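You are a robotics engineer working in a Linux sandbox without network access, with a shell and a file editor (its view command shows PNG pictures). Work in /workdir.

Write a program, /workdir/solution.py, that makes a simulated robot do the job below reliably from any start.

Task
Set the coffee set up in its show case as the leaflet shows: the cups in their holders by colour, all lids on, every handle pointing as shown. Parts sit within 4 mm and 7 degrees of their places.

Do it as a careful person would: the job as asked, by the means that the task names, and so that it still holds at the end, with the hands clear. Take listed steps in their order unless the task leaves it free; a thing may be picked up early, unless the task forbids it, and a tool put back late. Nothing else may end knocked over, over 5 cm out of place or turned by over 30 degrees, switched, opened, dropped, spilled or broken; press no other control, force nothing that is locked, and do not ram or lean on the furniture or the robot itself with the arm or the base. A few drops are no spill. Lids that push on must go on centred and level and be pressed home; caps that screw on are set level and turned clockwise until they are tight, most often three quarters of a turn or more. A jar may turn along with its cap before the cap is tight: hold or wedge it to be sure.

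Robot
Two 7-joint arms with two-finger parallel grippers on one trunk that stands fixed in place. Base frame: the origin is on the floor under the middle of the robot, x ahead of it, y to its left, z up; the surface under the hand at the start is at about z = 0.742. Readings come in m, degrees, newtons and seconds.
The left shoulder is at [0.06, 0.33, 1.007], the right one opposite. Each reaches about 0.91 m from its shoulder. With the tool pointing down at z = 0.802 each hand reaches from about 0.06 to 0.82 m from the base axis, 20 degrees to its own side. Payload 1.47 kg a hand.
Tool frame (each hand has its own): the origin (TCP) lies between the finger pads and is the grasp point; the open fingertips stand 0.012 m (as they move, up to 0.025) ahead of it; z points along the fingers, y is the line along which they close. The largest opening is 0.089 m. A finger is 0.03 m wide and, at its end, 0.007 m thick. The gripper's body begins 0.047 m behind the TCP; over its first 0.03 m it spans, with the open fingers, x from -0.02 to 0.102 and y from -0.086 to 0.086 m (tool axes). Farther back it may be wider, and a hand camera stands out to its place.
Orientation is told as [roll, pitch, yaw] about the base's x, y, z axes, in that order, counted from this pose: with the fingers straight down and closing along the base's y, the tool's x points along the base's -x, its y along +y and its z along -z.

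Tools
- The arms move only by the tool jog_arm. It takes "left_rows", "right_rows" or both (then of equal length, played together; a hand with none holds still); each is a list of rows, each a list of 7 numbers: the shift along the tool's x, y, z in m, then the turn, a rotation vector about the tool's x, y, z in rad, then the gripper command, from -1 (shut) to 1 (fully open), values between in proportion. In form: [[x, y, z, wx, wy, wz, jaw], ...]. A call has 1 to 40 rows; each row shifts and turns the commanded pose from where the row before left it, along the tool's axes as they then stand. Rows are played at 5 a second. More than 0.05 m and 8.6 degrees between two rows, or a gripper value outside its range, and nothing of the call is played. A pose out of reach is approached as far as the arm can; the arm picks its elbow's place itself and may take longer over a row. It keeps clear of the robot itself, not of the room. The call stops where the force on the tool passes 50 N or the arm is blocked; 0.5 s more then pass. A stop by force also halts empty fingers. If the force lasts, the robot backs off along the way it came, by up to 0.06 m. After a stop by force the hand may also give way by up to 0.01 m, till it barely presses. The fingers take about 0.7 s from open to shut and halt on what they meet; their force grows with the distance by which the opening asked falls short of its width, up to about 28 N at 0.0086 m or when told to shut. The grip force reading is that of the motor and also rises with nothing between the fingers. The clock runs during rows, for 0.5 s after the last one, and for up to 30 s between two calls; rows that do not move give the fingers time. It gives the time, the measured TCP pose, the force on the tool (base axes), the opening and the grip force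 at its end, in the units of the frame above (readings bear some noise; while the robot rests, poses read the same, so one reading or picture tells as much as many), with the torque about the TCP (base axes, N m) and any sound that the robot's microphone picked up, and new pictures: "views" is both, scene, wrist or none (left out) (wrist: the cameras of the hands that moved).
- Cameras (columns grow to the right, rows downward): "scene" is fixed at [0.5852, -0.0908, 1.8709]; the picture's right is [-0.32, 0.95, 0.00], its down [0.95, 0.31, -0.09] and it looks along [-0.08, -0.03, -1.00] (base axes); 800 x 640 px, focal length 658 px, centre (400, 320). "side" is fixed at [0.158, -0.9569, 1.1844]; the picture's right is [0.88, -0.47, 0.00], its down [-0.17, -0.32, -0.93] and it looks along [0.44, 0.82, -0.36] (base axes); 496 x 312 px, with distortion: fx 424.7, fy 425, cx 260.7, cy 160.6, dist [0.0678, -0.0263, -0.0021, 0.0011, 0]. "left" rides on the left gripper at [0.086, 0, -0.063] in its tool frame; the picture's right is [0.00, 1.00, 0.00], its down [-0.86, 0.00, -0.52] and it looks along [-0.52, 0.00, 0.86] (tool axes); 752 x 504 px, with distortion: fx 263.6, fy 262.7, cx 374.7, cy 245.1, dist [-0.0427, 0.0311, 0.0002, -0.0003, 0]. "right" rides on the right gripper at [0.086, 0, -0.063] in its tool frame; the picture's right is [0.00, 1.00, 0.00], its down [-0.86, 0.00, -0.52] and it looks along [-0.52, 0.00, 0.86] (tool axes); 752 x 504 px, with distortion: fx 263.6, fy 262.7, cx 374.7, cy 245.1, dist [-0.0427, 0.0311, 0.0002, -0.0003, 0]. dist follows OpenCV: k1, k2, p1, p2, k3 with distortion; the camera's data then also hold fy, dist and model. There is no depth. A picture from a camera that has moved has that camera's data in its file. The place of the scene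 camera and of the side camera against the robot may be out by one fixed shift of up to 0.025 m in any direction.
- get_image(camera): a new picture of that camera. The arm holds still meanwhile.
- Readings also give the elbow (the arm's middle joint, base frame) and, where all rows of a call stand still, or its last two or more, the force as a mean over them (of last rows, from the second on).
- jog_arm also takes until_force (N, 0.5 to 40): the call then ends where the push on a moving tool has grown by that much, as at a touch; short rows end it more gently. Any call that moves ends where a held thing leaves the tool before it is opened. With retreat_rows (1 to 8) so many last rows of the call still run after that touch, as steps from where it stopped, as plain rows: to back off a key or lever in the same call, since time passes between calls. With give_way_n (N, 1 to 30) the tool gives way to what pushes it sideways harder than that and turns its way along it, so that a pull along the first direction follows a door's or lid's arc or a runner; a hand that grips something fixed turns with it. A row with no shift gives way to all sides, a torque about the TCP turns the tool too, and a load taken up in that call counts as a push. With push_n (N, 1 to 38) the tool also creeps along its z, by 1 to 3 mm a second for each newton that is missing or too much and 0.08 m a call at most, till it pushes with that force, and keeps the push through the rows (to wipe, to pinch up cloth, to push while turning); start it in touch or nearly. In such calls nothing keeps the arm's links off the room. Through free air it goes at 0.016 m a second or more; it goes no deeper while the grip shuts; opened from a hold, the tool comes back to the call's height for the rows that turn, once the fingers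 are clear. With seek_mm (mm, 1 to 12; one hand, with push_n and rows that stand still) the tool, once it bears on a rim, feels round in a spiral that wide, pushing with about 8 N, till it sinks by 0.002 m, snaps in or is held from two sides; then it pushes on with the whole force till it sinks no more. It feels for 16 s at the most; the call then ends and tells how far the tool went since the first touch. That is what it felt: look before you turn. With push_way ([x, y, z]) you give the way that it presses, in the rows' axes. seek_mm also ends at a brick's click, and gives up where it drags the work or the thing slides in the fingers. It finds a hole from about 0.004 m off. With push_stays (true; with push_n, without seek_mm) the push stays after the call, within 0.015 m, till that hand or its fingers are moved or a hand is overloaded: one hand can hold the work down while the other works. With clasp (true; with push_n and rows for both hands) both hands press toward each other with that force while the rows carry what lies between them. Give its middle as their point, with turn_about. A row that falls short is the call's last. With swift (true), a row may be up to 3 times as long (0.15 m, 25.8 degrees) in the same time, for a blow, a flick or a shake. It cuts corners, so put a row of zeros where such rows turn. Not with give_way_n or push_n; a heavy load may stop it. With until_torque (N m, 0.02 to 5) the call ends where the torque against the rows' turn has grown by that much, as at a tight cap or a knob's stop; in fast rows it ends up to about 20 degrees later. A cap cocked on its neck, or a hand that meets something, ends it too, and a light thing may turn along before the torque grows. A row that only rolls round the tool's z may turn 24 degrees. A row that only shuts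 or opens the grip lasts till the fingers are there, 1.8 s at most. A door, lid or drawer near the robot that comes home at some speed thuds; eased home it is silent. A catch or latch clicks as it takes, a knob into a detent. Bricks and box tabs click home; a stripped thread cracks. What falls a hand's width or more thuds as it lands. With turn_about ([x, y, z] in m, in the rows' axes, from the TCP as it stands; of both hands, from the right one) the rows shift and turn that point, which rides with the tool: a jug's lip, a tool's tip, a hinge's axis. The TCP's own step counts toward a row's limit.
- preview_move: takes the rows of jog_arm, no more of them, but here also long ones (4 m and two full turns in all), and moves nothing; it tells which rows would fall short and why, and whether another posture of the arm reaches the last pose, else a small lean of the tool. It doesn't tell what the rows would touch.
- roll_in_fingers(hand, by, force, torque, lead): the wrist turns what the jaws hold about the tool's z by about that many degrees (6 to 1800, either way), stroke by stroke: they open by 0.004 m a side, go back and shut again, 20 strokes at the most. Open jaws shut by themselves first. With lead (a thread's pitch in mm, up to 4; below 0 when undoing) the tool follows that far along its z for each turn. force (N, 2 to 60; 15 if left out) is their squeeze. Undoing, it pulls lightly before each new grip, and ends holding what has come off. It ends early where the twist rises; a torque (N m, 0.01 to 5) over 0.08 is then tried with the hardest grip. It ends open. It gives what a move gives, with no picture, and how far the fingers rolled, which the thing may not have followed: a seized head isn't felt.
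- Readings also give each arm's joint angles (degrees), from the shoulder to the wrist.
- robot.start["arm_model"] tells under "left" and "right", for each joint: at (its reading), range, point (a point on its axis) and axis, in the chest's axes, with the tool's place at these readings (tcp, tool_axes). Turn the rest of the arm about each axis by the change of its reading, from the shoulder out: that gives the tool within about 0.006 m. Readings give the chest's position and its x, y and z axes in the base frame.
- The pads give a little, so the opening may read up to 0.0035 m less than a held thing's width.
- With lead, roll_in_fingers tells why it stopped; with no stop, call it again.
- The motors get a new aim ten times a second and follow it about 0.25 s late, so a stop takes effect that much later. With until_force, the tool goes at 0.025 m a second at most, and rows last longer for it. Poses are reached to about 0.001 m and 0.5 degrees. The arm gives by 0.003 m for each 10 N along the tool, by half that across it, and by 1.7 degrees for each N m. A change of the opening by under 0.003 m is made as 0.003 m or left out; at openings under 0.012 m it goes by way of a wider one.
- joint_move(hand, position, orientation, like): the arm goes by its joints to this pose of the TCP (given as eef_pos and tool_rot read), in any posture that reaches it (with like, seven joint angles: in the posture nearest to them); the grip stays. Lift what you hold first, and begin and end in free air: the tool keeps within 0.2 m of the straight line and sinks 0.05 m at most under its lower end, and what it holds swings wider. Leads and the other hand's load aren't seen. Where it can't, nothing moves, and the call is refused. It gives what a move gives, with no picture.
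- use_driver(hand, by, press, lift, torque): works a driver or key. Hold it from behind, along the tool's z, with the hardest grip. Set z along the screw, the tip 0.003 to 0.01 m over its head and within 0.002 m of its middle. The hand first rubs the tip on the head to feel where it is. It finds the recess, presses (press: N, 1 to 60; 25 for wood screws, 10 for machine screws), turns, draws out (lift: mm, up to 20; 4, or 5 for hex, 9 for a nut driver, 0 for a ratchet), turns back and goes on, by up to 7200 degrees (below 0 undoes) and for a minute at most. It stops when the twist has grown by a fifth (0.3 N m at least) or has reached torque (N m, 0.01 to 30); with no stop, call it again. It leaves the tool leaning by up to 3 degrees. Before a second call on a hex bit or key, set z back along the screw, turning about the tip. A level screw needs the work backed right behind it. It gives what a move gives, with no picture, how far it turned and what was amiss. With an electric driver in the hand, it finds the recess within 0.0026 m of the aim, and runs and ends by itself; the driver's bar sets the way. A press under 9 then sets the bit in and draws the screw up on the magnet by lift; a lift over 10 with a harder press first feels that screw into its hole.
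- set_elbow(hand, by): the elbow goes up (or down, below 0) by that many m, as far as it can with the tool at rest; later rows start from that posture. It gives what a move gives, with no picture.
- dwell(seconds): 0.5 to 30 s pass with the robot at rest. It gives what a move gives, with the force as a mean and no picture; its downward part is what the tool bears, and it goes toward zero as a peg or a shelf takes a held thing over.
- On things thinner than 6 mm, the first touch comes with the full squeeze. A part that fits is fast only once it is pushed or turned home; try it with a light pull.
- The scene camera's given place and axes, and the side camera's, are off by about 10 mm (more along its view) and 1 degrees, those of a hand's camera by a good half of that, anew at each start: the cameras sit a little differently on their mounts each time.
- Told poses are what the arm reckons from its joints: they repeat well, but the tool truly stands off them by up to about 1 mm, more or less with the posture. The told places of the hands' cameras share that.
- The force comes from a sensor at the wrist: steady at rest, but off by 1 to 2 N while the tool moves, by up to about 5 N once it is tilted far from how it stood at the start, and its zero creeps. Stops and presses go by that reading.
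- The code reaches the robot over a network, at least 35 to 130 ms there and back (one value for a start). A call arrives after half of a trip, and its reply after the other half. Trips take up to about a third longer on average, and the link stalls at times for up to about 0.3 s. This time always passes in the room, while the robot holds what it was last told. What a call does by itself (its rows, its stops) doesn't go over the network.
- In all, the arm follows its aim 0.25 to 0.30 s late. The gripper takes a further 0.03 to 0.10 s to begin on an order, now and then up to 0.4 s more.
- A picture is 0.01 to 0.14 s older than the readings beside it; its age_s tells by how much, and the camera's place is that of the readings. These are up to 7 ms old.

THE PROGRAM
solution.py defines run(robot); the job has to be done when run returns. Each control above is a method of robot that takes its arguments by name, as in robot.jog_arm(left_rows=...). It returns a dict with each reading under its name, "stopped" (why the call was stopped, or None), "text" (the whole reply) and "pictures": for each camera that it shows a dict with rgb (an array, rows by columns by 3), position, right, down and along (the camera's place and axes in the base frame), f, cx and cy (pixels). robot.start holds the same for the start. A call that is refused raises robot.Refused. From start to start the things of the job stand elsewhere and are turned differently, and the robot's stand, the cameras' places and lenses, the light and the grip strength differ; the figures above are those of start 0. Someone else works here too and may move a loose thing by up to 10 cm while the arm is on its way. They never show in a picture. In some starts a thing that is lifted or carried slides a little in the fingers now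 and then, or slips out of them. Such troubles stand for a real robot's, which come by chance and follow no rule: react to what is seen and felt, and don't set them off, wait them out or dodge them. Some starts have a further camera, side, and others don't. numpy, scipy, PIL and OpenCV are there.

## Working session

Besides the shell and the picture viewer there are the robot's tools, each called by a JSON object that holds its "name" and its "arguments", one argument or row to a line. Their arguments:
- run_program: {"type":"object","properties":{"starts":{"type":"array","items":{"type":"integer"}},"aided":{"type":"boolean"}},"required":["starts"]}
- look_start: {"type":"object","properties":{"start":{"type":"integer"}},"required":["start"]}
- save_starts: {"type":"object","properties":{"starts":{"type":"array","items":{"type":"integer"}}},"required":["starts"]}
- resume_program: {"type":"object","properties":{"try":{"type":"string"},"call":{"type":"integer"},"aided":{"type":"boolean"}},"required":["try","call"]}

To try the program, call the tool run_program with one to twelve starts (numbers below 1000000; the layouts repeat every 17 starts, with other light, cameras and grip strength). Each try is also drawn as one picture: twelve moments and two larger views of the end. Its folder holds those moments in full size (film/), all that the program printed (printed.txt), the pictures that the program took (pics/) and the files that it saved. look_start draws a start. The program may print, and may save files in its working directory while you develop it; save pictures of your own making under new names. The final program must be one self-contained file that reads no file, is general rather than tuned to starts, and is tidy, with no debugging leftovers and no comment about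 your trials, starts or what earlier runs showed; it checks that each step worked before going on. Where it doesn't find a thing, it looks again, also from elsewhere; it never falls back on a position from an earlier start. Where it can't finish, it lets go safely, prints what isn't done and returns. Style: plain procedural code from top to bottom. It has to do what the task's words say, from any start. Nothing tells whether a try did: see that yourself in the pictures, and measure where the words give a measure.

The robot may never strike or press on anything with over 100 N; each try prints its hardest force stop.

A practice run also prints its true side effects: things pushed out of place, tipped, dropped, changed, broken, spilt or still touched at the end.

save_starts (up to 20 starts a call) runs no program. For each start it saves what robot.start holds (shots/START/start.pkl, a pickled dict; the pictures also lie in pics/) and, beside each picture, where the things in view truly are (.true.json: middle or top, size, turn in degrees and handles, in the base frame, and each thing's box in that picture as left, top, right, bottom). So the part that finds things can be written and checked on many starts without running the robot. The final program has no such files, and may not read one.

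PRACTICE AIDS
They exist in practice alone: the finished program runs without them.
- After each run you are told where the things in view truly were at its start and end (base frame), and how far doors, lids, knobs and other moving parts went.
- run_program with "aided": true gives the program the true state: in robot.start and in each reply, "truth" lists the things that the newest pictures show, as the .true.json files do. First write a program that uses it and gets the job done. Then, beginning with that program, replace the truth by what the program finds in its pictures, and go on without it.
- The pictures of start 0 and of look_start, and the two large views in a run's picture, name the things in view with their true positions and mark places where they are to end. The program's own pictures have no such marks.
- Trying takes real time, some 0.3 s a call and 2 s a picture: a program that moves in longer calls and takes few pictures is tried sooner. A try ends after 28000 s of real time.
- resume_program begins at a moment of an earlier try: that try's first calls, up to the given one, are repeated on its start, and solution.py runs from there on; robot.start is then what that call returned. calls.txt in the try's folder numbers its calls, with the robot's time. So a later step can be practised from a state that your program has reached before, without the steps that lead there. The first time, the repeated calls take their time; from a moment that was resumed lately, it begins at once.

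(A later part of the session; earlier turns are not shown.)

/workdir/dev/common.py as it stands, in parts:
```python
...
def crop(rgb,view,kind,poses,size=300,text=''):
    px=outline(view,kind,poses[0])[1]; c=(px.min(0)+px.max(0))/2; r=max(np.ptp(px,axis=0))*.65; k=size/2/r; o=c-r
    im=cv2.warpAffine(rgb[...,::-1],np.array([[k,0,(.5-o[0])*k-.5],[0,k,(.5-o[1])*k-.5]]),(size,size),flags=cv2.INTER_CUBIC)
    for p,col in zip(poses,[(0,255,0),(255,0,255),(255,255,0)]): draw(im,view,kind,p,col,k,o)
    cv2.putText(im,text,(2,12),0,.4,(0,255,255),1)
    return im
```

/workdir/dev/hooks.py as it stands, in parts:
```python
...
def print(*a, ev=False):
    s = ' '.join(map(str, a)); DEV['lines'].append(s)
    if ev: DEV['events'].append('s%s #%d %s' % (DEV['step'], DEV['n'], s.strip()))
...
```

{"name": "run_program", "arguments": {
  "starts": [3412,3413,3414,3415,3416]
}}

```text
start 3412: the program ran to its end; ended at 764 s after 473 calls; force stops 0; side effects: none; picture: runs/026_start3412/film.png
truly, at the start (base frame, m): copper cup holder middle [0.592, -0.153, 0.769], turned 80.0 degrees; blue china cup middle [0.805, -0.434, 0.767], turned -132.0 degrees; copper cup lid middle [0.605, -0.532, 0.767], turned -108.0 degrees; copper cup holder middle [0.559, -0.036, 0.769], turned -149.0 degrees; red china cup middle [0.48, -0.282, 0.767], turned 59.0 degrees; copper cup lid middle [0.678, -0.512, 0.767], turned 88.0 degrees; copper cup holder middle [0.793, 0.037, 0.769], turned 144.0 degrees; green china cup middle [0.58, -0.278, 0.767], turned 103.0 degrees; copper cup lid middle [0.825, -0.574, 0.767], turned -75.0 degrees; tinned sweet bowl middle [0.574, 0.18, 0.77], turned 73.0 degrees; tinned bowl lid middle [0.607, -0.617, 0.767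], turned 109.0 degrees; long-handled coffee pot middle [0.687, 0.197, 0.793], turned 84.0 degrees; velvet-lined show case middle [0.733, -0.2, 0.76], turned -87.0 degrees
truly, at the end (base frame, m): copper cup holder middle [0.696, -0.293, 0.781], turned -88.0 degrees; blue china cup middle [0.687, -0.102, 0.793], turned -98.0 degrees; copper cup lid middle [0.692, -0.193, 0.827], turned -75.0 degrees; copper cup holder middle [0.691, -0.203, 0.781], turned -88.0 degrees; red china cup middle [0.691, -0.193, 0.793], turned 63.0 degrees; copper cup lid middle [0.686, -0.102, 0.827], turned 121.0 degrees; copper cup holder middle [0.687, -0.112, 0.781], turned -88.0 degrees; green china cup middle [0.696, -0.283, 0.793], turned 106.0 degrees; copper cup lid middle [0.697, -0.282, 0.827], turned -52.0 degrees; tinned sweet bowl middle [0.77, -0.114, 0.782], turned 40.0 degrees; tinned bowl lid middle [0.77, -0.113, 0.819], turned 157.0 degrees; long-handled coffee pot middle [0.776, -0.257, 0.805], turned -87.0 degrees
The bowl slipped out of the fingers.
The coffee set is in its case.

start 3413: the program ran to its end; ended at 753 s after 454 calls; force stops 0; side effects: none; picture: runs/026_start3413/film.png
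truly, at the start (base frame, m): copper cup holder middle [0.49, 0.024, 0.77], turned -12.0 degrees; blue china cup middle [0.706, -0.424, 0.767], turned 166.0 degrees; copper cup lid middle [0.387, -0.372, 0.767], turned -34.0 degrees; copper cup holder middle [0.642, 0.03, 0.77], turned 54.0 degrees; red china cup middle [0.496, -0.278, 0.767], turned 102.0 degrees; copper cup lid middle [0.54, -0.449, 0.767], turned -103.0 degrees; copper cup holder middle [0.821, 0.042, 0.77], turned 135.0 degrees; green china cup middle [0.634, -0.453, 0.767], turned 78.0 degrees; copper cup lid middle [0.744, -0.52, 0.767], turned -71.0 degrees; tinned sweet bowl middle [0.682, 0.149, 0.77], turned -96.0 degrees; tinned bowl lid middle [0.653, -0.65, 0.767], turned -49.0 degrees; long-handled coffee pot middle [0.744, 0.248, 0.793], turned 0.0 degrees; velvet-lined show case middle [0.679, -0.187, 0.76], turned -94.0 degrees
truly, at the end (base frame, m): copper cup holder middle [0.638, -0.183, 0.782], turned -94.0 degrees; blue china cup middle [0.644, -0.084, 0.793], turned -168.0 degrees; copper cup lid middle [0.644, -0.083, 0.827], turned -8.0 degrees; copper cup holder middle [0.643, -0.094, 0.782], turned -94.0 degrees; red china cup middle [0.639, -0.174, 0.793], turned 113.0 degrees; copper cup lid middle [0.638, -0.173, 0.827], turned -76.0 degrees; copper cup holder middle [0.632, -0.273, 0.782], turned -93.0 degrees; green china cup middle [0.633, -0.263, 0.793], turned 104.0 degrees; copper cup lid middle [0.632, -0.264, 0.827], turned -45.0 degrees; tinned sweet bowl middle [0.725, -0.105, 0.782], turned -114.0 degrees; tinned bowl lid middle [0.726, -0.104, 0.819], turned -8.0 degrees; long-handled coffee pot middle [0.716, -0.247, 0.805], turned -93.0 degrees
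The coffee set is in its case.

start 3414: the program ran to its end; ended at 659 s after 412 calls; force stops 0; side effects: none; picture: runs/026_start3414/film.png
truly, at the start (base frame, m): copper cup holder middle [0.592, 0.155, 0.766], turned 78.0 degrees; blue china cup middle [0.877, -0.338, 0.764], turned 159.0 degrees; copper cup lid middle [0.493, -0.375, 0.764], turned -114.0 degrees; copper cup holder middle [0.671, 0.132, 0.766], turned 88.0 degrees; red china cup middle [0.592, -0.269, 0.764], turned 5.0 degrees; copper cup lid middle [0.588, -0.405, 0.764], turned -90.0 degrees; copper cup holder middle [0.773, 0.128, 0.766], turned 11.0 degrees; green china cup middle [0.714, -0.278, 0.764], turned -114.0 degrees; copper cup lid middle [0.688, -0.362, 0.764], turned -162.0 degrees; tinned sweet bowl middle [0.533, 0.011, 0.767], turned 52.0 degrees; tinned bowl lid middle [0.626, -0.522, 0.764], turned -114.0 degrees; long-handled coffee pot middle [0.495, 0.254, 0.789], turned -179.0 degrees; velvet-lined show case middle [0.678, -0.074, 0.756], turned -90.0 degrees
truly, at the end (base frame, m): copper cup holder middle [0.636, 0.015, 0.778], turned -89.0 degrees; blue china cup middle [0.637, 0.026, 0.79], turned -80.0 degrees; copper cup lid middle [0.637, -0.063, 0.824], turned -85.0 degrees; copper cup holder middle [0.637, -0.164, 0.778], turned -90.0 degrees; red china cup middle [0.636, -0.063, 0.79], turned 20.0 degrees; copper cup lid middle [0.638, -0.153, 0.824], turned -59.0 degrees; copper cup holder middle [0.637, -0.075, 0.778], turned -90.0 degrees; green china cup middle [0.638, -0.153, 0.79], turned -98.0 degrees; copper cup lid middle [0.637, 0.027, 0.824], turned -131.0 degrees; tinned sweet bowl middle [0.717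, 0.012, 0.779], turned 52.0 degrees; tinned bowl lid middle [0.718, 0.011, 0.816], turned -70.0 degrees; long-handled coffee pot middle [0.72, -0.133, 0.801], turned -89.0 degrees
The coffee set is in its case.

start 3415: the program ran to its end; ended at 772 s after 471 calls; force stops 0; side effects: none; picture: runs/026_start3415/film.png
truly, at the start (base frame, m): copper cup holder middle [0.537, 0.059, 0.769], turned -137.0 degrees; blue china cup middle [0.739, -0.42, 0.767], turned -1.0 degrees; copper cup lid middle [0.457, -0.378, 0.767], turned 97.0 degrees; copper cup holder middle [0.671, 0.018, 0.769], turned -173.0 degrees; red china cup middle [0.549, -0.412, 0.767], turned -85.0 degrees; copper cup lid middle [0.628, -0.526, 0.767], turned 60.0 degrees; copper cup holder middle [0.822, 0.028, 0.769], turned 99.0 degrees; green china cup middle [0.624, -0.441, 0.767], turned -162.0 degrees; copper cup lid middle [0.752, -0.565, 0.767], turned -75.0 degrees; tinned sweet bowl middle [0.638, 0.212, 0.77], turned 166.0 degrees; tinned bowl lid middle [0.389, -0.552, 0.767], turned 4.0 degrees; long-handled coffee pot middle [0.78, 0.199, 0.792], turned -32.0 degrees; velvet-lined show case middle [0.675, -0.215, 0.76], turned -95.0 degrees
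truly, at the end (base frame, m): copper cup holder middle [0.641, -0.122, 0.781], turned -95.0 degrees; blue china cup middle [0.642, -0.111, 0.793], turned 24.0 degrees; copper cup lid middle [0.643, -0.111, 0.827], turned 121.0 degrees; copper cup holder middle [0.633, -0.212, 0.781], turned -96.0 degrees; red china cup middle [0.634, -0.201, 0.793], turned -60.0 degrees; copper cup lid middle [0.635, -0.201, 0.827], turned 84.0 degrees; copper cup holder middle [0.624, -0.301, 0.781], turned -97.0 degrees; green china cup middle [0.626, -0.291, 0.793], turned -152.0 degrees; copper cup lid middle [0.626, -0.291, 0.827], turned -50.0 degrees; tinned sweet bowl middle [0.723, -0.135, 0.782], turned 146.0 degrees; tinned bowl lid middle [0.722, -0.134, 0.819], turned 59.0 degrees; long-handled coffee pot middle [0.709, -0.277, 0.804], turned -96.0 degrees
The coffee set is in its case.

start 3416: the program ran to its end; ended at 715 s after 430 calls; force stops 0; side effects: none; picture: runs/026_start3416/film.png
truly, at the start (base frame, m): copper cup holder middle [0.465, -0.052, 0.761], turned 149.0 degrees; blue china cup middle [0.719, -0.454, 0.759], turned -99.0 degrees; copper cup lid middle [0.567, -0.419, 0.759], turned 88.0 degrees; copper cup holder middle [0.641, 0.088, 0.761], turned 85.0 degrees; red china cup middle [0.383, -0.285, 0.759], turned 66.0 degrees; copper cup lid middle [0.643, -0.518, 0.759], turned -111.0 degrees; copper cup holder middle [0.726, 0.022, 0.761], turned -180.0 degrees; green china cup middle [0.656, -0.401, 0.759], turned -86.0 degrees; copper cup lid middle [0.821, -0.464, 0.759], turned -102.0 degrees; tinned sweet bowl middle [0.52, 0.215, 0.762], turned -33.0 degrees; tinned bowl lid middle [0.477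, -0.574, 0.759], turned 14.0 degrees; long-handled coffee pot middle [0.689, 0.238, 0.784], turned -14.0 degrees; velvet-lined show case middle [0.658, -0.199, 0.751], turned -94.0 degrees
truly, at the end (base frame, m): copper cup holder middle [0.61, -0.286, 0.773], turned -94.0 degrees; blue china cup middle [0.622, -0.096, 0.785], turned -72.0 degrees; copper cup lid middle [0.623, -0.097, 0.819], turned 115.0 degrees; copper cup holder middle [0.622, -0.106, 0.773], turned -94.0 degrees; red china cup middle [0.617, -0.186, 0.785], turned 77.0 degrees; copper cup lid middle [0.612, -0.276, 0.819], turned -84.0 degrees; copper cup holder middle [0.616, -0.196, 0.773], turned -93.0 degrees; green china cup middle [0.612, -0.276, 0.785], turned -75.0 degrees; copper cup lid middle [0.617, -0.187, 0.819], turned -76.0 degrees; tinned sweet bowl middle [0.702, -0.117, 0.774], turned -66.0 degrees; tinned bowl lid middle [0.702, -0.116, 0.811], turned 55.0 degrees; long-handled coffee pot middle [0.693, -0.259, 0.796], turned -94.0 degrees
The coffee set is in its case.
```

{"name": "save_starts", "arguments": {
  "starts": [3400,3401,3402,3403,3404,3405,3406,3407,3408,3409,3410,3411,3412,3413,3414,3415,3416]
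}}

```text
shots/3400: start.pkl, pics/000_scene.true.json, pics/000_right.true.json, pics/000_left.true.json, pics/000_side.true.json
shots/3401: start.pkl, pics/000_scene.true.json, pics/000_right.true.json, pics/000_left.true.json, pics/000_side.true.json
shots/3402: start.pkl, pics/000_scene.true.json, pics/000_right.true.json, pics/000_left.true.json, pics/000_side.true.json
shots/3403: start.pkl, pics/000_scene.true.json, pics/000_right.true.json, pics/000_left.true.json, pics/000_side.true.json
shots/3404: start.pkl, pics/000_scene.true.json, pics/000_right.true.json, pics/000_left.true.json, pics/000_side.true.json
shots/3405: start.pkl, pics/000_scene.true.json, pics/000_right.true.json, pics/000_left.true.json, pics/000_side.true.json
shots/3406: start.pkl, pics/000_scene.true.json, pics/000_right.true.json, pics/000_left.true.json, pics/000_side.true.json
shots/3407: start.pkl, pics/000_scene.true.json, pics/000_right.true.json, pics/000_left.true.json, pics/000_side.true.json
shots/3408: start.pkl, pics/000_scene.true.json, pics/000_right.true.json, pics/000_left.true.json, pics/000_side.true.json
shots/3409: start.pkl, pics/000_scene.true.json, pics/000_right.true.json, pics/000_left.true.json, pics/000_side.true.json
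shots/3410: start.pkl, pics/000_scene.true.json, pics/000_right.true.json, pics/000_left.true.json, pics/000_side.true.json
shots/3411: start.pkl, pics/000_scene.true.json, pics/000_right.true.json, pics/000_left.true.json, pics/000_side.true.json
shots/3412: start.pkl, pics/000_scene.true.json, pics/000_right.true.json, pics/000_left.true.json, pics/000_side.true.json
shots/3413: start.pkl, pics/000_scene.true.json, pics/000_right.true.json, pics/000_left.true.json, pics/000_side.true.json
shots/3414: start.pkl, pics/000_scene.true.json, pics/000_right.true.json, pics/000_left.true.json, pics/000_side.true.json
shots/3415: start.pkl, pics/000_scene.true.json, pics/000_right.true.json, pics/000_left.true.json, pics/000_side.true.json
shots/3416: start.pkl, pics/000_scene.true.json, pics/000_right.true.json, pics/000_left.true.json, pics/000_side.true.json
```

```bash
cd /workdir && cat > dev/end25.txt <<'EOF'
3400: 629 -205 770 -87; 623 -16 782; 623 -15 816; 625 -116 770 -88; 625 -105 782; 625 -104 816; 622 -26 770 -88; 629 -194 782; 628 -194 816; 703 -27 771; 704 -26 808; 709 -170 794 -88
3401: 597 -269 776 -96; 617 -81 788; 617 -81 822; 606 -180 776 -96; 607 -170 788; 607 -170 822; 616 -92 776 -97; 598 -259 788; 598 -259 822; 697 -104 777; 697 -104 814; 682 -248 799 -96
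3402: 577 -225 772 -91; 580 -34 783; 579 -124 817; 581 -45 772 -91; 580 -124 783; 580 -34 817; 579 -135 772 -91; 577 -215 783; 578 -214 817; 663 -50 772; 663 -50 809; 662 -194 795 -90
3403: 614 -300 782 -91; 618 -110 794; 619 -111 828; 616 -211 782 -92; 617 -201 794; 617 -200 828; 619 -121 782 -92; 615 -289 794; 615 -288 828; 701 -128 783; 700 -128 820; 696 -271 805 -92
3404: 573 -371 772 -96; 592 -180 784; 593 -180 818; 590 -191 772 -95; 583 -270 784; 576 -359 818; 583 -281 772 -94; 575 -359 784; 583 -270 818; 672 -205 773; 672 -205 810; 659 -347 795 -95
3405: 594 -310 773 -94; 608 -121 785; 609 -121 819; 600 -221 773 -94; 602 -211 785; 594 -300 819; 607 -132 773 -94; 595 -300 785; 602 -211 819; 688 -142 774; 689 -142 811; 678 -286 796 -94
3406: 601 -258 769 -95; 617 -70 781; 617 -69 815; 616 -80 769 -94; 610 -159 781; 602 -248 815; 609 -170 769 -94; 602 -249 781; 610 -159 815; 697 -90 770; 697 -91 807; 687 -233 792 -94
3407: 576 -313 778 -93; 586 -124 790; 586 -123 824; 586 -134 778 -94; 582 -213 790; 581 -213 824; 581 -223 778 -94; 577 -303 790; 576 -303 824; 667 -143 779; 668 -143 816; 659 -286 801 -93
3408: 610 23 782 -89; 611 33 793; 609 -56 827; 610 -157 782 -89; 610 -56 793; 611 33 827; 609 -67 782 -91; 609 -147 793; 609 -146 827; 692 18 782; 692 17 819; 692 -126 805 -90
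3409: 647 -316 772 -85; 631 -127 784; 631 -126 818; 641 -226 772 -85; 640 -216 784; 640 -216 818; 632 -137 772 -86; 647 -306 784; 647 -305 818; 715 -133 773; 715 -133 810; 727 -276 795 -85
3410: 666 -167 775 -85; 650 22 787; 651 22 821; 659 -77 775 -85; 659 -66 787; 659 -66 821; 651 12 775 -87; 666 -156 787; 666 -156 821; 734 15 776; 734 16 813; 745 -128 798 -85
3411: 582 -341 772 -94; 596 -150 783; 596 -150 817; 589 -250 772 -94; 591 -240 783; 590 -240 817; 596 -161 772 -94; 583 -330 783; 583 -329 817; 677 -173 772; 677 -172 809; 666 -315 795 -94
3412: 696 -293 781 -88; 687 -102 793; 692 -193 827; 691 -203 781 -88; 691 -193 793; 686 -102 827; 687 -112 781 -88; 696 -283 793; 697 -282 827; 770 -114 782; 770 -113 819; 776 -257 805 -87
3413: 638 -183 782 -94; 644 -84 793; 644 -83 827; 643 -94 782 -94; 639 -174 793; 638 -173 827; 632 -273 782 -93; 633 -263 793; 632 -264 827; 725 -105 782; 726 -104 819; 716 -247 805 -93
3414: 636 15 778 -89; 637 26 790; 637 -63 824; 637 -164 778 -90; 636 -63 790; 638 -153 824; 637 -75 778 -90; 638 -153 790; 637 27 824; 717 12 779; 718 11 816; 720 -133 801 -89
3415: 641 -122 781 -95; 642 -111 793; 643 -111 827; 633 -212 781 -96; 634 -201 793; 635 -201 827; 624 -301 781 -97; 626 -291 793; 626 -291 827; 723 -135 782; 722 -134 819; 709 -277 804 -96
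3416: 610 -286 773 -94; 622 -96 785; 623 -97 819; 622 -106 773 -94; 617 -186 785; 612 -276 819; 616 -196 773 -93; 612 -276 785; 617 -187 819; 702 -117 774; 702 -116 811; 693 -259 796 -94
EOF
python3 dev/measure.py dev/end25.txt; echo; cat dev/measure.py; cmp solution.py runs/026_start3416/solution.py && echo same
```

```text
3400 places 12 max off 2.1 mm (b) dz 1.0 handle 1.0 deg 
3401 places 12 max off 1.4 mm (H) dz 1.0 handle 1.0 deg 
3402 places 12 max off 1.8 mm (P) dz 1.0 handle 1.0 deg 
3403 places 12 max off 2.3 mm (L) dz 0.0 handle 1.0 deg 
3404 places 12 max off 2.7 mm (L) dz 0.0 handle 1.0 deg (case via start 4, fit 0.0 mm)
3405 places 12 max off 1.9 mm (L) dz 0.0 handle 0.0 deg 
3406 places 12 max off 2.0 mm (H) dz 0.0 handle 1.0 deg 
3407 places 12 max off 1.6 mm (r) dz 0.0 handle 1.0 deg 
3408 places 12 max off 2.0 mm (H) dz 1.0 handle 2.0 deg 
3409 places 12 max off 1.2 mm (B) dz 0.0 handle 1.0 deg (case via start 9, fit 0.6 mm)
3410 places 12 max off 1.8 mm (r) dz 0.8 handle 2.0 deg (case via start 112, fit 0.0 mm)
3411 places 12 max off 2.3 mm (B) dz 1.0 handle 0.0 deg 
3412 places 12 max off 1.8 mm (B) dz 1.0 handle 1.0 deg 
3413 places 12 max off 1.7 mm (g) dz 1.0 handle 1.0 deg 
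3414 places 12 max off 2.2 mm (L) dz 0.0 handle 1.0 deg 
3415 places 12 max off 1.4 mm (B) dz 1.0 handle 2.0 deg 
3416 places 12 max off 2.1 mm (BL) dz 0.0 handle 1.0 deg 

import json,glob,sys,numpy as np
def truth(s):
    out=[]
    for f in glob.glob(f'shots/{s}/pics/*.true.json'):
        d=json.load(open(f))
        for t in (d if isinstance(d,list) else d.get('things',[])):
            if not any(t['name']==o['name'] and t['centre']==o['centre'] for o in out): out.append(t)
    return out
def case_of(s):
    T=truth(s); c=[t for t in T if 'case' in t['name']]
    if c: return (*c[0]['centre'],c[0]['yaw']),''
    res=[]
    for o in [int(p.split('/')[1]) for p in glob.glob('shots/*')]:
        if o%17!=s%17: continue
        O=truth(o); c=[t for t in O if 'case' in t['name']]
        if not c: continue
        pr=[(a,b) for a in O for b in T if a['name']==b['name'] and 'copper' not in a['name']]
        A=np.array([complex(*a['centre'][:2]) for a,b in pr]); B=np.array([complex(*b['centre'][:2]) for a,b in pr])
        r=np.sum((B-B.mean())*np.conj(A-A.mean())); r/=abs(r); p=B.mean()+r*(complex(*c[0]['centre'][:2])-A.mean())
        dz=np.mean([b['centre'][2]-a['centre'][2] for a,b in pr])
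        return (p.real,p.imag,c[0]['centre'][2]+dz,c[0]['yaw']+np.degrees(np.angle(r))),'(case via start %d, fit %.1f mm)'%(o,1e3*abs(B.mean()+r*(A-A.mean())-B).max())
    return None,'no case'
W=dict(P=(15,40),B=(-85,40),b=(-100,-42),r=(-10,-42),g=(80,-42))
ORDER=['H','b','L','H','r','L','H','g','L','B','BL','P']
Z=dict(H=22,b=34,r=34,g=34,L=68,B=23,BL=60,P=45)
for line in open(sys.argv[1]):
    if not line.strip(): continue
    s,rest=line.split(':'); rows=[list(map(float,r.split())) for r in rest.split(';')]
    c,note=case_of(int(s))
    if c is None: print(s,note); continue
    rot=np.exp(-1j*np.radians(c[3])); worst=[];used=set();ang=[];dz=[]
    for k,r in zip(ORDER,rows):
        p=complex(r[0],r[1])
        if k in 'HP': p-=dict(H=10.3,P=43.6)[k]*np.exp(1j*np.radians(r[3])); ang.append(abs(r[3]-c[3]))
        q=(p-1e3*complex(*c[:2]))*rot
        w=min(dict(H='brg',L='brg',BL='B').get(k,k),key=lambda w:abs(q-complex(*W[w]))); used.add((k,w))
        worst.append(abs(q-complex(*W[w]))); dz.append(abs(r[2]-1e3*c[2]-Z[k]))
    print(s,'places',len(used),'max off %.1f mm (%s)'%(max(worst),ORDER[np.argmax(worst)]),'dz %.1f'%max(dz),'handle %.1f deg'%max(ang),note)
same
```

```bash
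cd /workdir && ls runs/026_start3416 && ls runs/026_start3416/pics | tail -6 && for d in runs/025_start* runs/026_start*; do echo "== $d"; cat $d/printed.txt; done
```

```text
calls.txt
film
film.png
pics
printed.txt
solution.py
467_right.json
467_right.png
470_right.json
470_right.png
473_right.json
473_right.png
== runs/025_start3400
The bowl slipped out of the fingers.
The coffee set is in its case.
== runs/025_start3401
The bowl slipped out of the fingers.
The holder slipped out of the fingers.
The coffee set is in its case.
== runs/025_start3402
The bowl slipped out of the fingers.
The cup lid slipped out of the fingers.
The coffee set is in its case.
== runs/025_start3403
The coffee set is in its case.
== runs/025_start3404
The coffee set is in its case.
== runs/025_start3405
The coffee set is in its case.
== runs/025_start3406
The coffee set is in its case.
== runs/025_start3407
The coffee set is in its case.
== runs/025_start3408
The coffee set is in its case.
== runs/025_start3409
The cup lid slipped out of the fingers.
The coffee set is in its case.
== runs/025_start3410
The coffee set is in its case.
== runs/025_start3411
The coffee set is in its case.
== runs/026_start3412
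The bowl slipped out of the fingers.
The coffee set is in its case.
== runs/026_start3413
The coffee set is in its case.
== runs/026_start3414
The coffee set is in its case.
== runs/026_start3415
The coffee set is in its case.
== runs/026_start3416
The coffee set is in its case.
```

```bash
cd /workdir && ls runs/026_start3416/pics | grep scene | tail -4; ls runs/026_start3416/film; python3 - <<'EOF'
import glob
from PIL import Image, ImageDraw
ds=sorted(glob.glob('runs/025_start*')+glob.glob('runs/026_start*'))
for part,sub in enumerate((ds[:9],ds[9:])):
    W,H=615,465
    M=Image.new('RGB',(3*W,3*H))
    for i,d in enumerate(sub):
        f=sorted(glob.glob(d+'/pics/*_scene.png'))[-1]
        print(f, sorted(glob.glob(d+'/pics/*.png'))[-1])
        im=Image.open(sorted(glob.glob(d+'/pics/*.png'))[-2]).convert('RGB').crop((170,90,580,400)).resize((W,H),Image.LANCZOS)
        ImageDraw.Draw(im).text((5,5),d[-4:],fill=(255,0,255))
        M.paste(im,((i%3)*W,(i//3)*H))
    M.save(f'v/final_ends_{part}.png')
EOF
```

```text
433_scene.json
433_scene.png
464_scene.json
464_scene.png
00_0s.png
01_33s.png
02_71s.png
03_105s.png
04_146s.png
05_213s.png
06_298s.png
07_421s.png
08_479s.png
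09_552s.png
10_650s.png
11_715s.png
runs/025_start3400/pics/594_scene.png runs/025_start3400/pics/603_right.png
runs/025_start3401/pics/518_scene.png runs/025_start3401/pics/527_right.png
runs/025_start3402/pics/497_scene.png runs/025_start3402/pics/506_right.png
runs/025_start3403/pics/475_scene.png runs/025_start3403/pics/484_right.png
runs/025_start3404/pics/446_scene.png runs/025_start3404/pics/455_right.png
runs/025_start3405/pics/471_scene.png runs/025_start3405/pics/480_right.png
runs/025_start3406/pics/460_scene.png runs/025_start3406/pics/469_right.png
runs/025_start3407/pics/489_scene.png runs/025_start3407/pics/498_right.png
runs/025_start3408/pics/517_scene.png runs/025_start3408/pics/526_right.png
runs/025_start3409/pics/464_scene.png runs/025_start3409/pics/473_right.png
runs/025_start3410/pics/445_scene.png runs/025_start3410/pics/454_right.png
runs/025_start3411/pics/441_scene.png runs/025_start3411/pics/450_right.png
runs/026_start3412/pics/506_scene.png runs/026_start3412/pics/515_right.png
runs/026_start3413/pics/486_scene.png runs/026_start3413/pics/495_right.png
runs/026_start3414/pics/444_scene.png runs/026_start3414/pics/453_right.png
runs/026_start3415/pics/504_scene.png runs/026_start3415/pics/513_right.png
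runs/026_start3416/pics/464_scene.png runs/026_start3416/pics/473_right.png
```

View /workdir/v/final_ends_0.png

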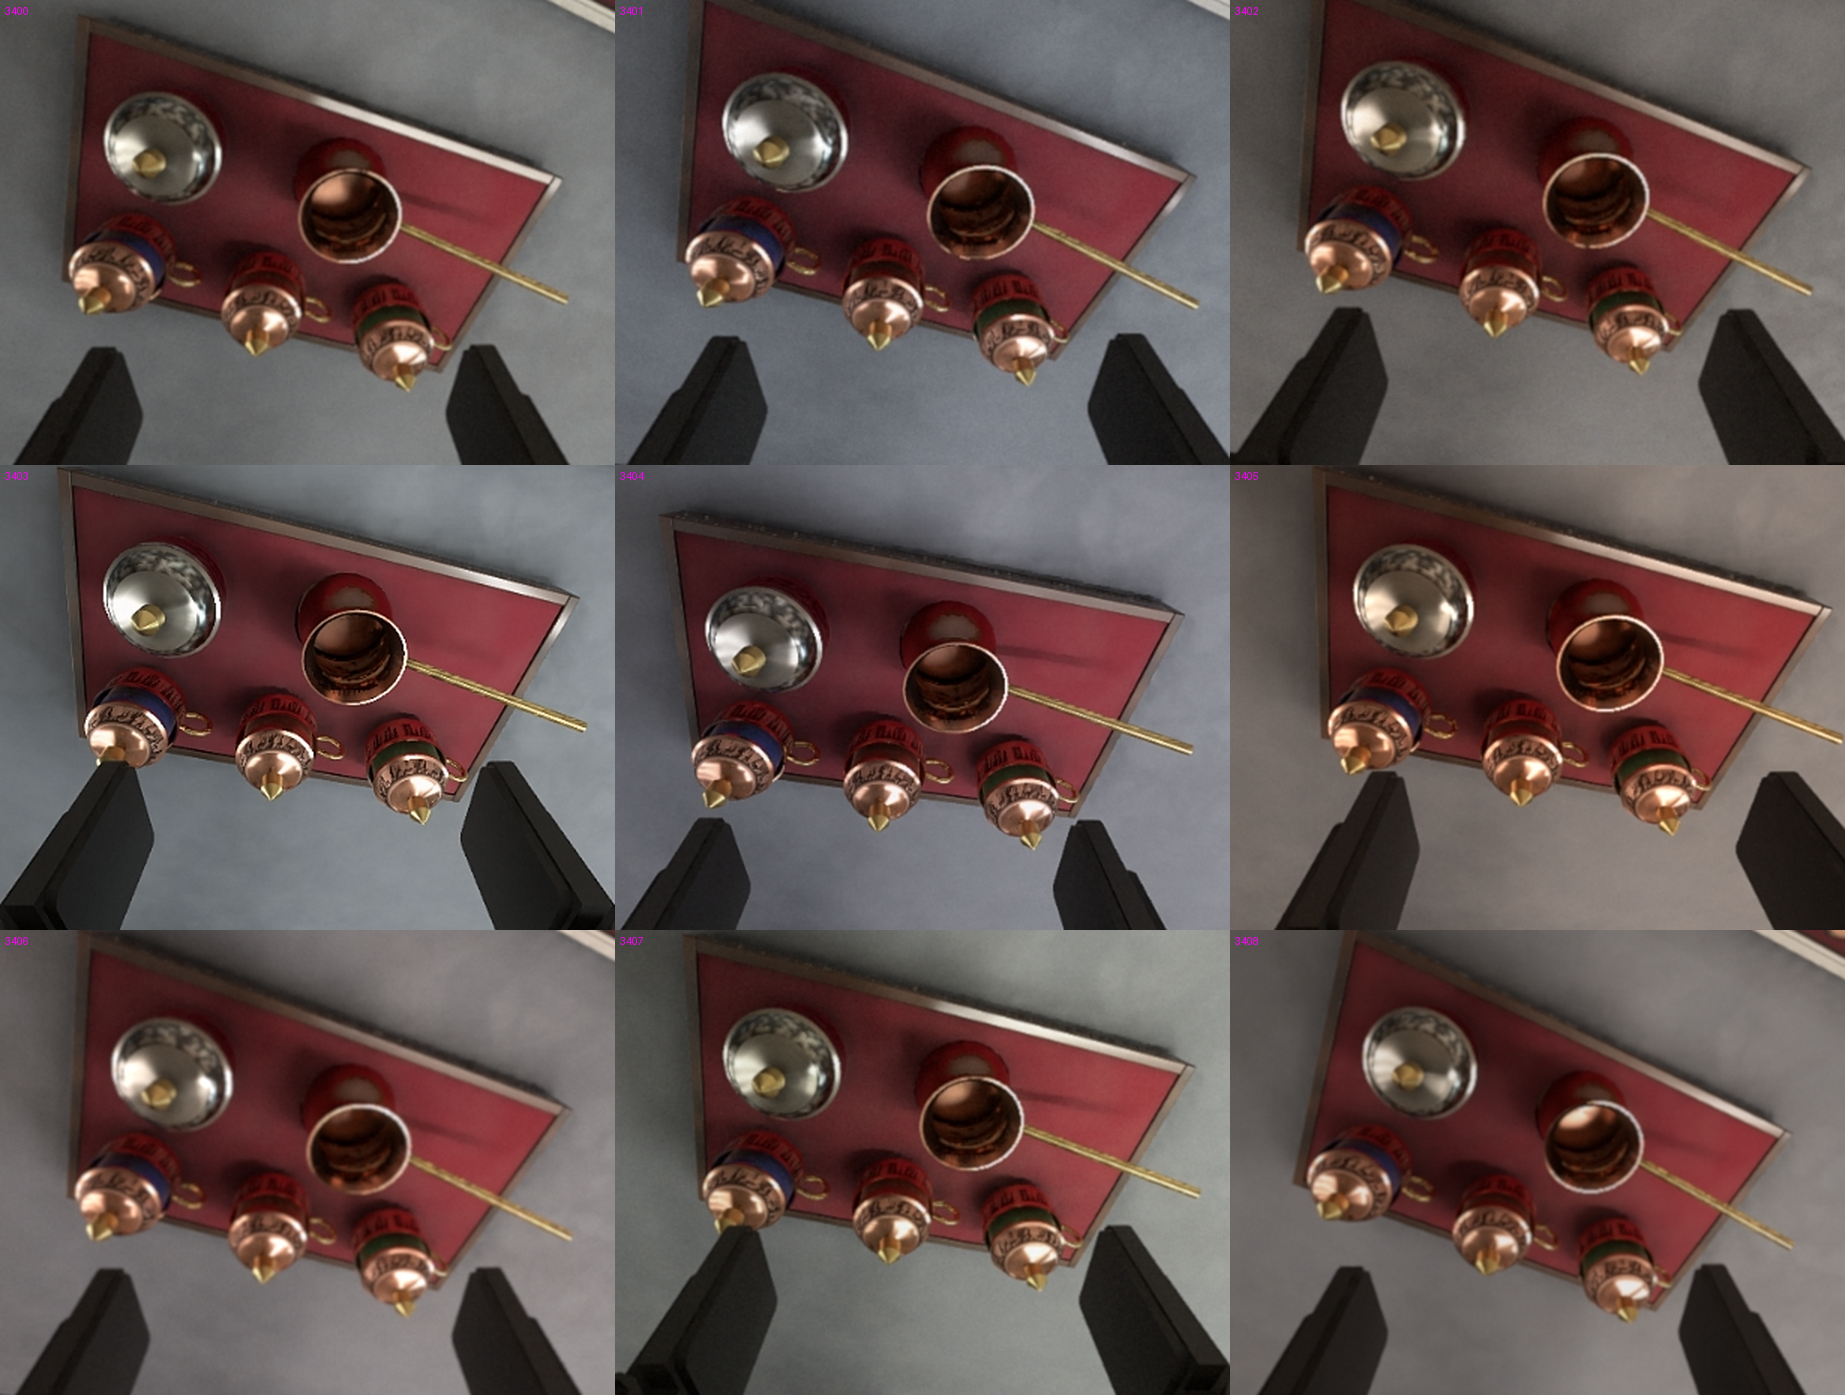

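View /workdir/v/final_ends_1.png

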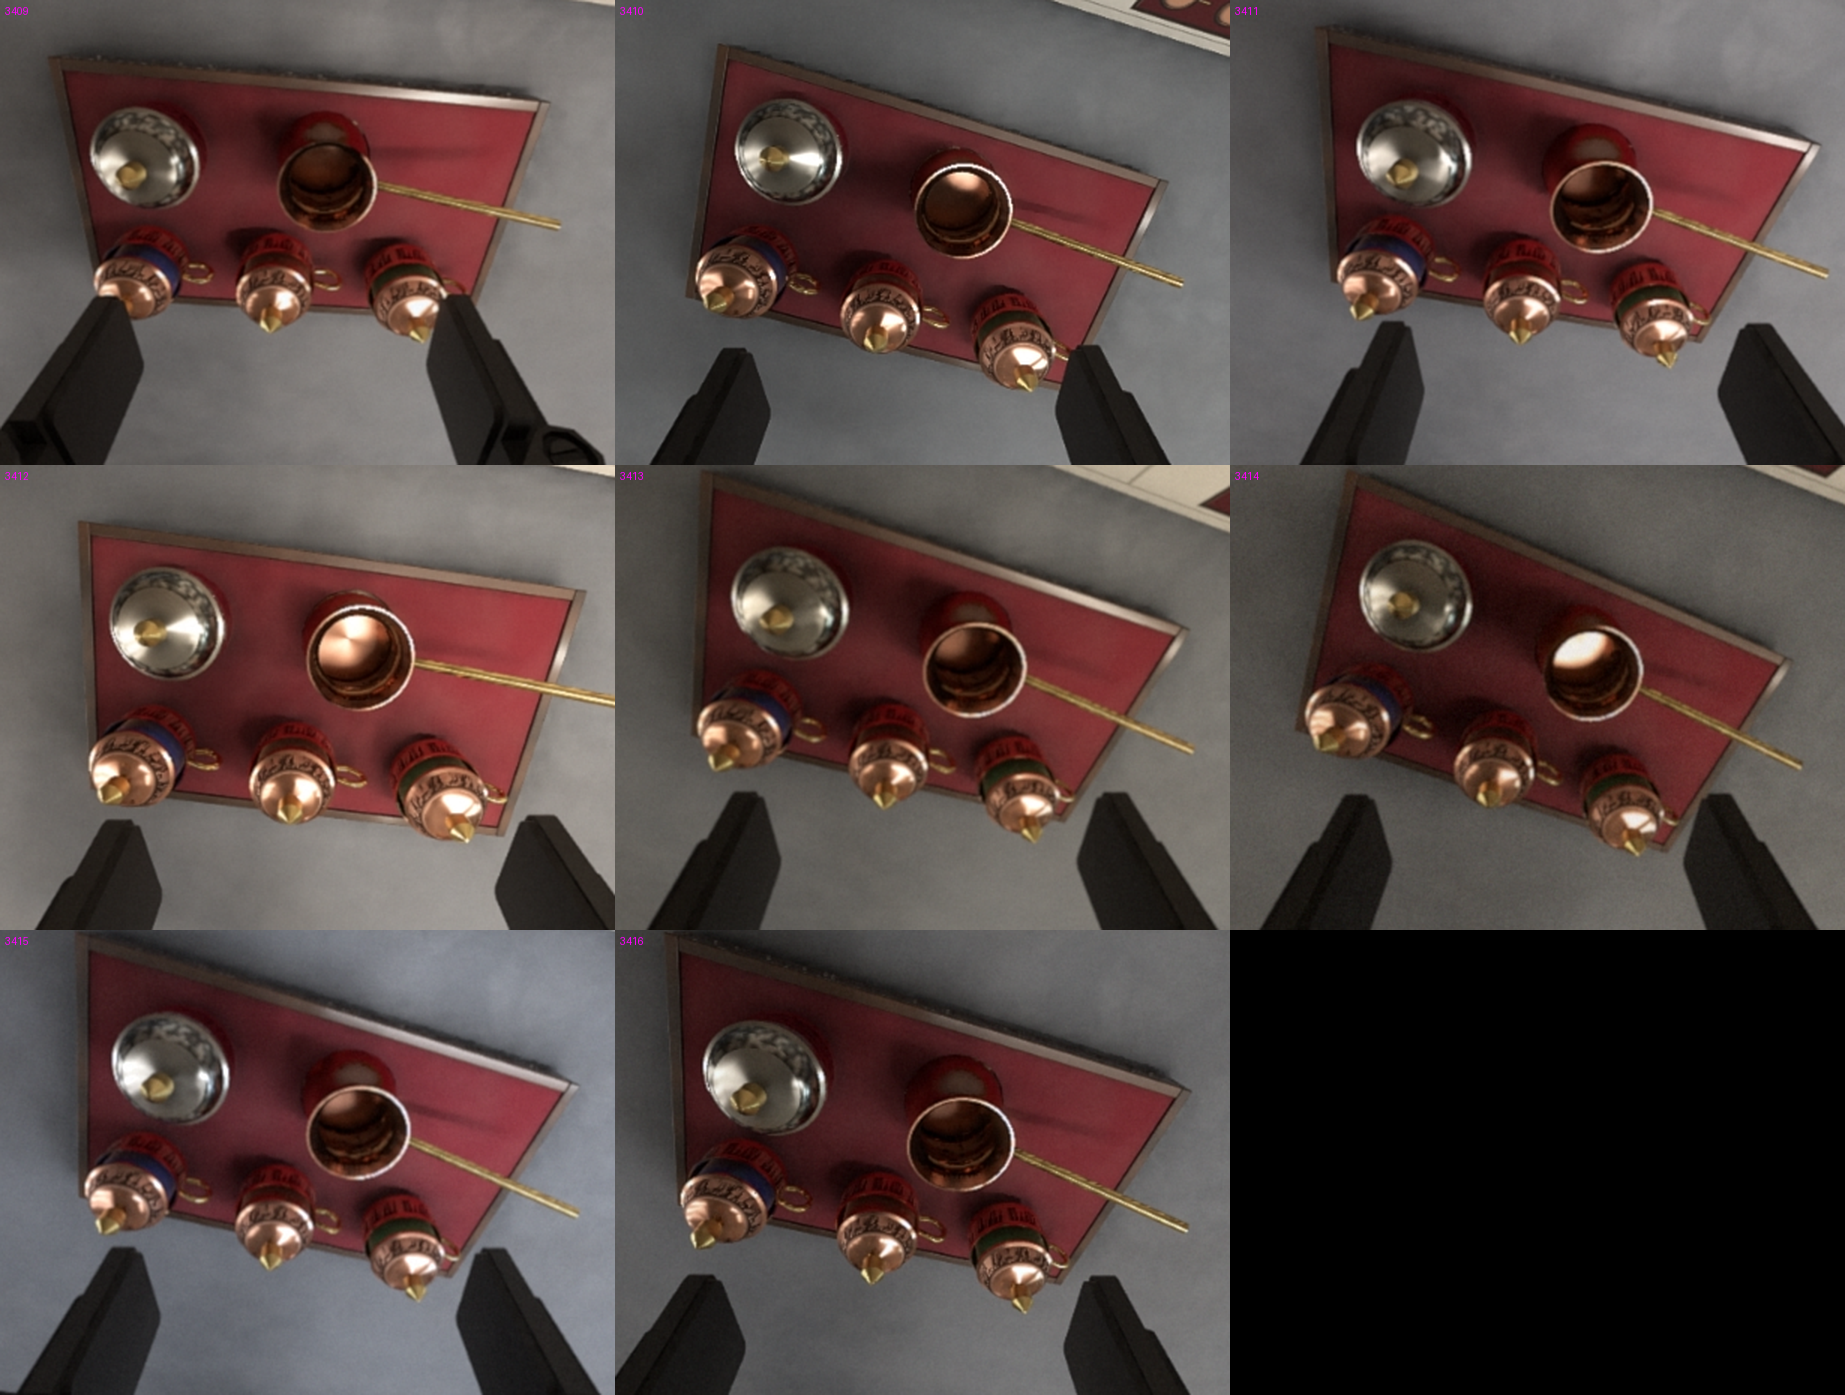

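```bash
cd /workdir && wc -l solution.py && python3 -m py_compile solution.py && grep -nE "^(import|from) " solution.py; echo ---; grep -nEi "truth|open\(|imwrite|imread|\.save\(|pickle|debug|trial|TODO|np\.load" solution.py; echo ---; grep -n "print(" solution.py; echo ---; for d in runs/025_start* runs/026_start*; do cmp -s solution.py $d/solution.py || echo "differs $d"; done; echo checked
```

```text
1530 solution.py
8:import cv2
9:import numpy as np
10:from scipy.ndimage import map_coordinates
11:from scipy.optimize import least_squares, linear_sum_assignment
12:from scipy.spatial.transform import Rotation
---
---
1445:        print("The " + thing["kind"] + " slipped out of the fingers.")
1521:            print("The empty case wasn't found.")
1523:        print("Had to stop:", repr(error))
1530:    print("Not in place: " + ", ".join(left) if left else "The coffee set is in its case.")
---
checked
```

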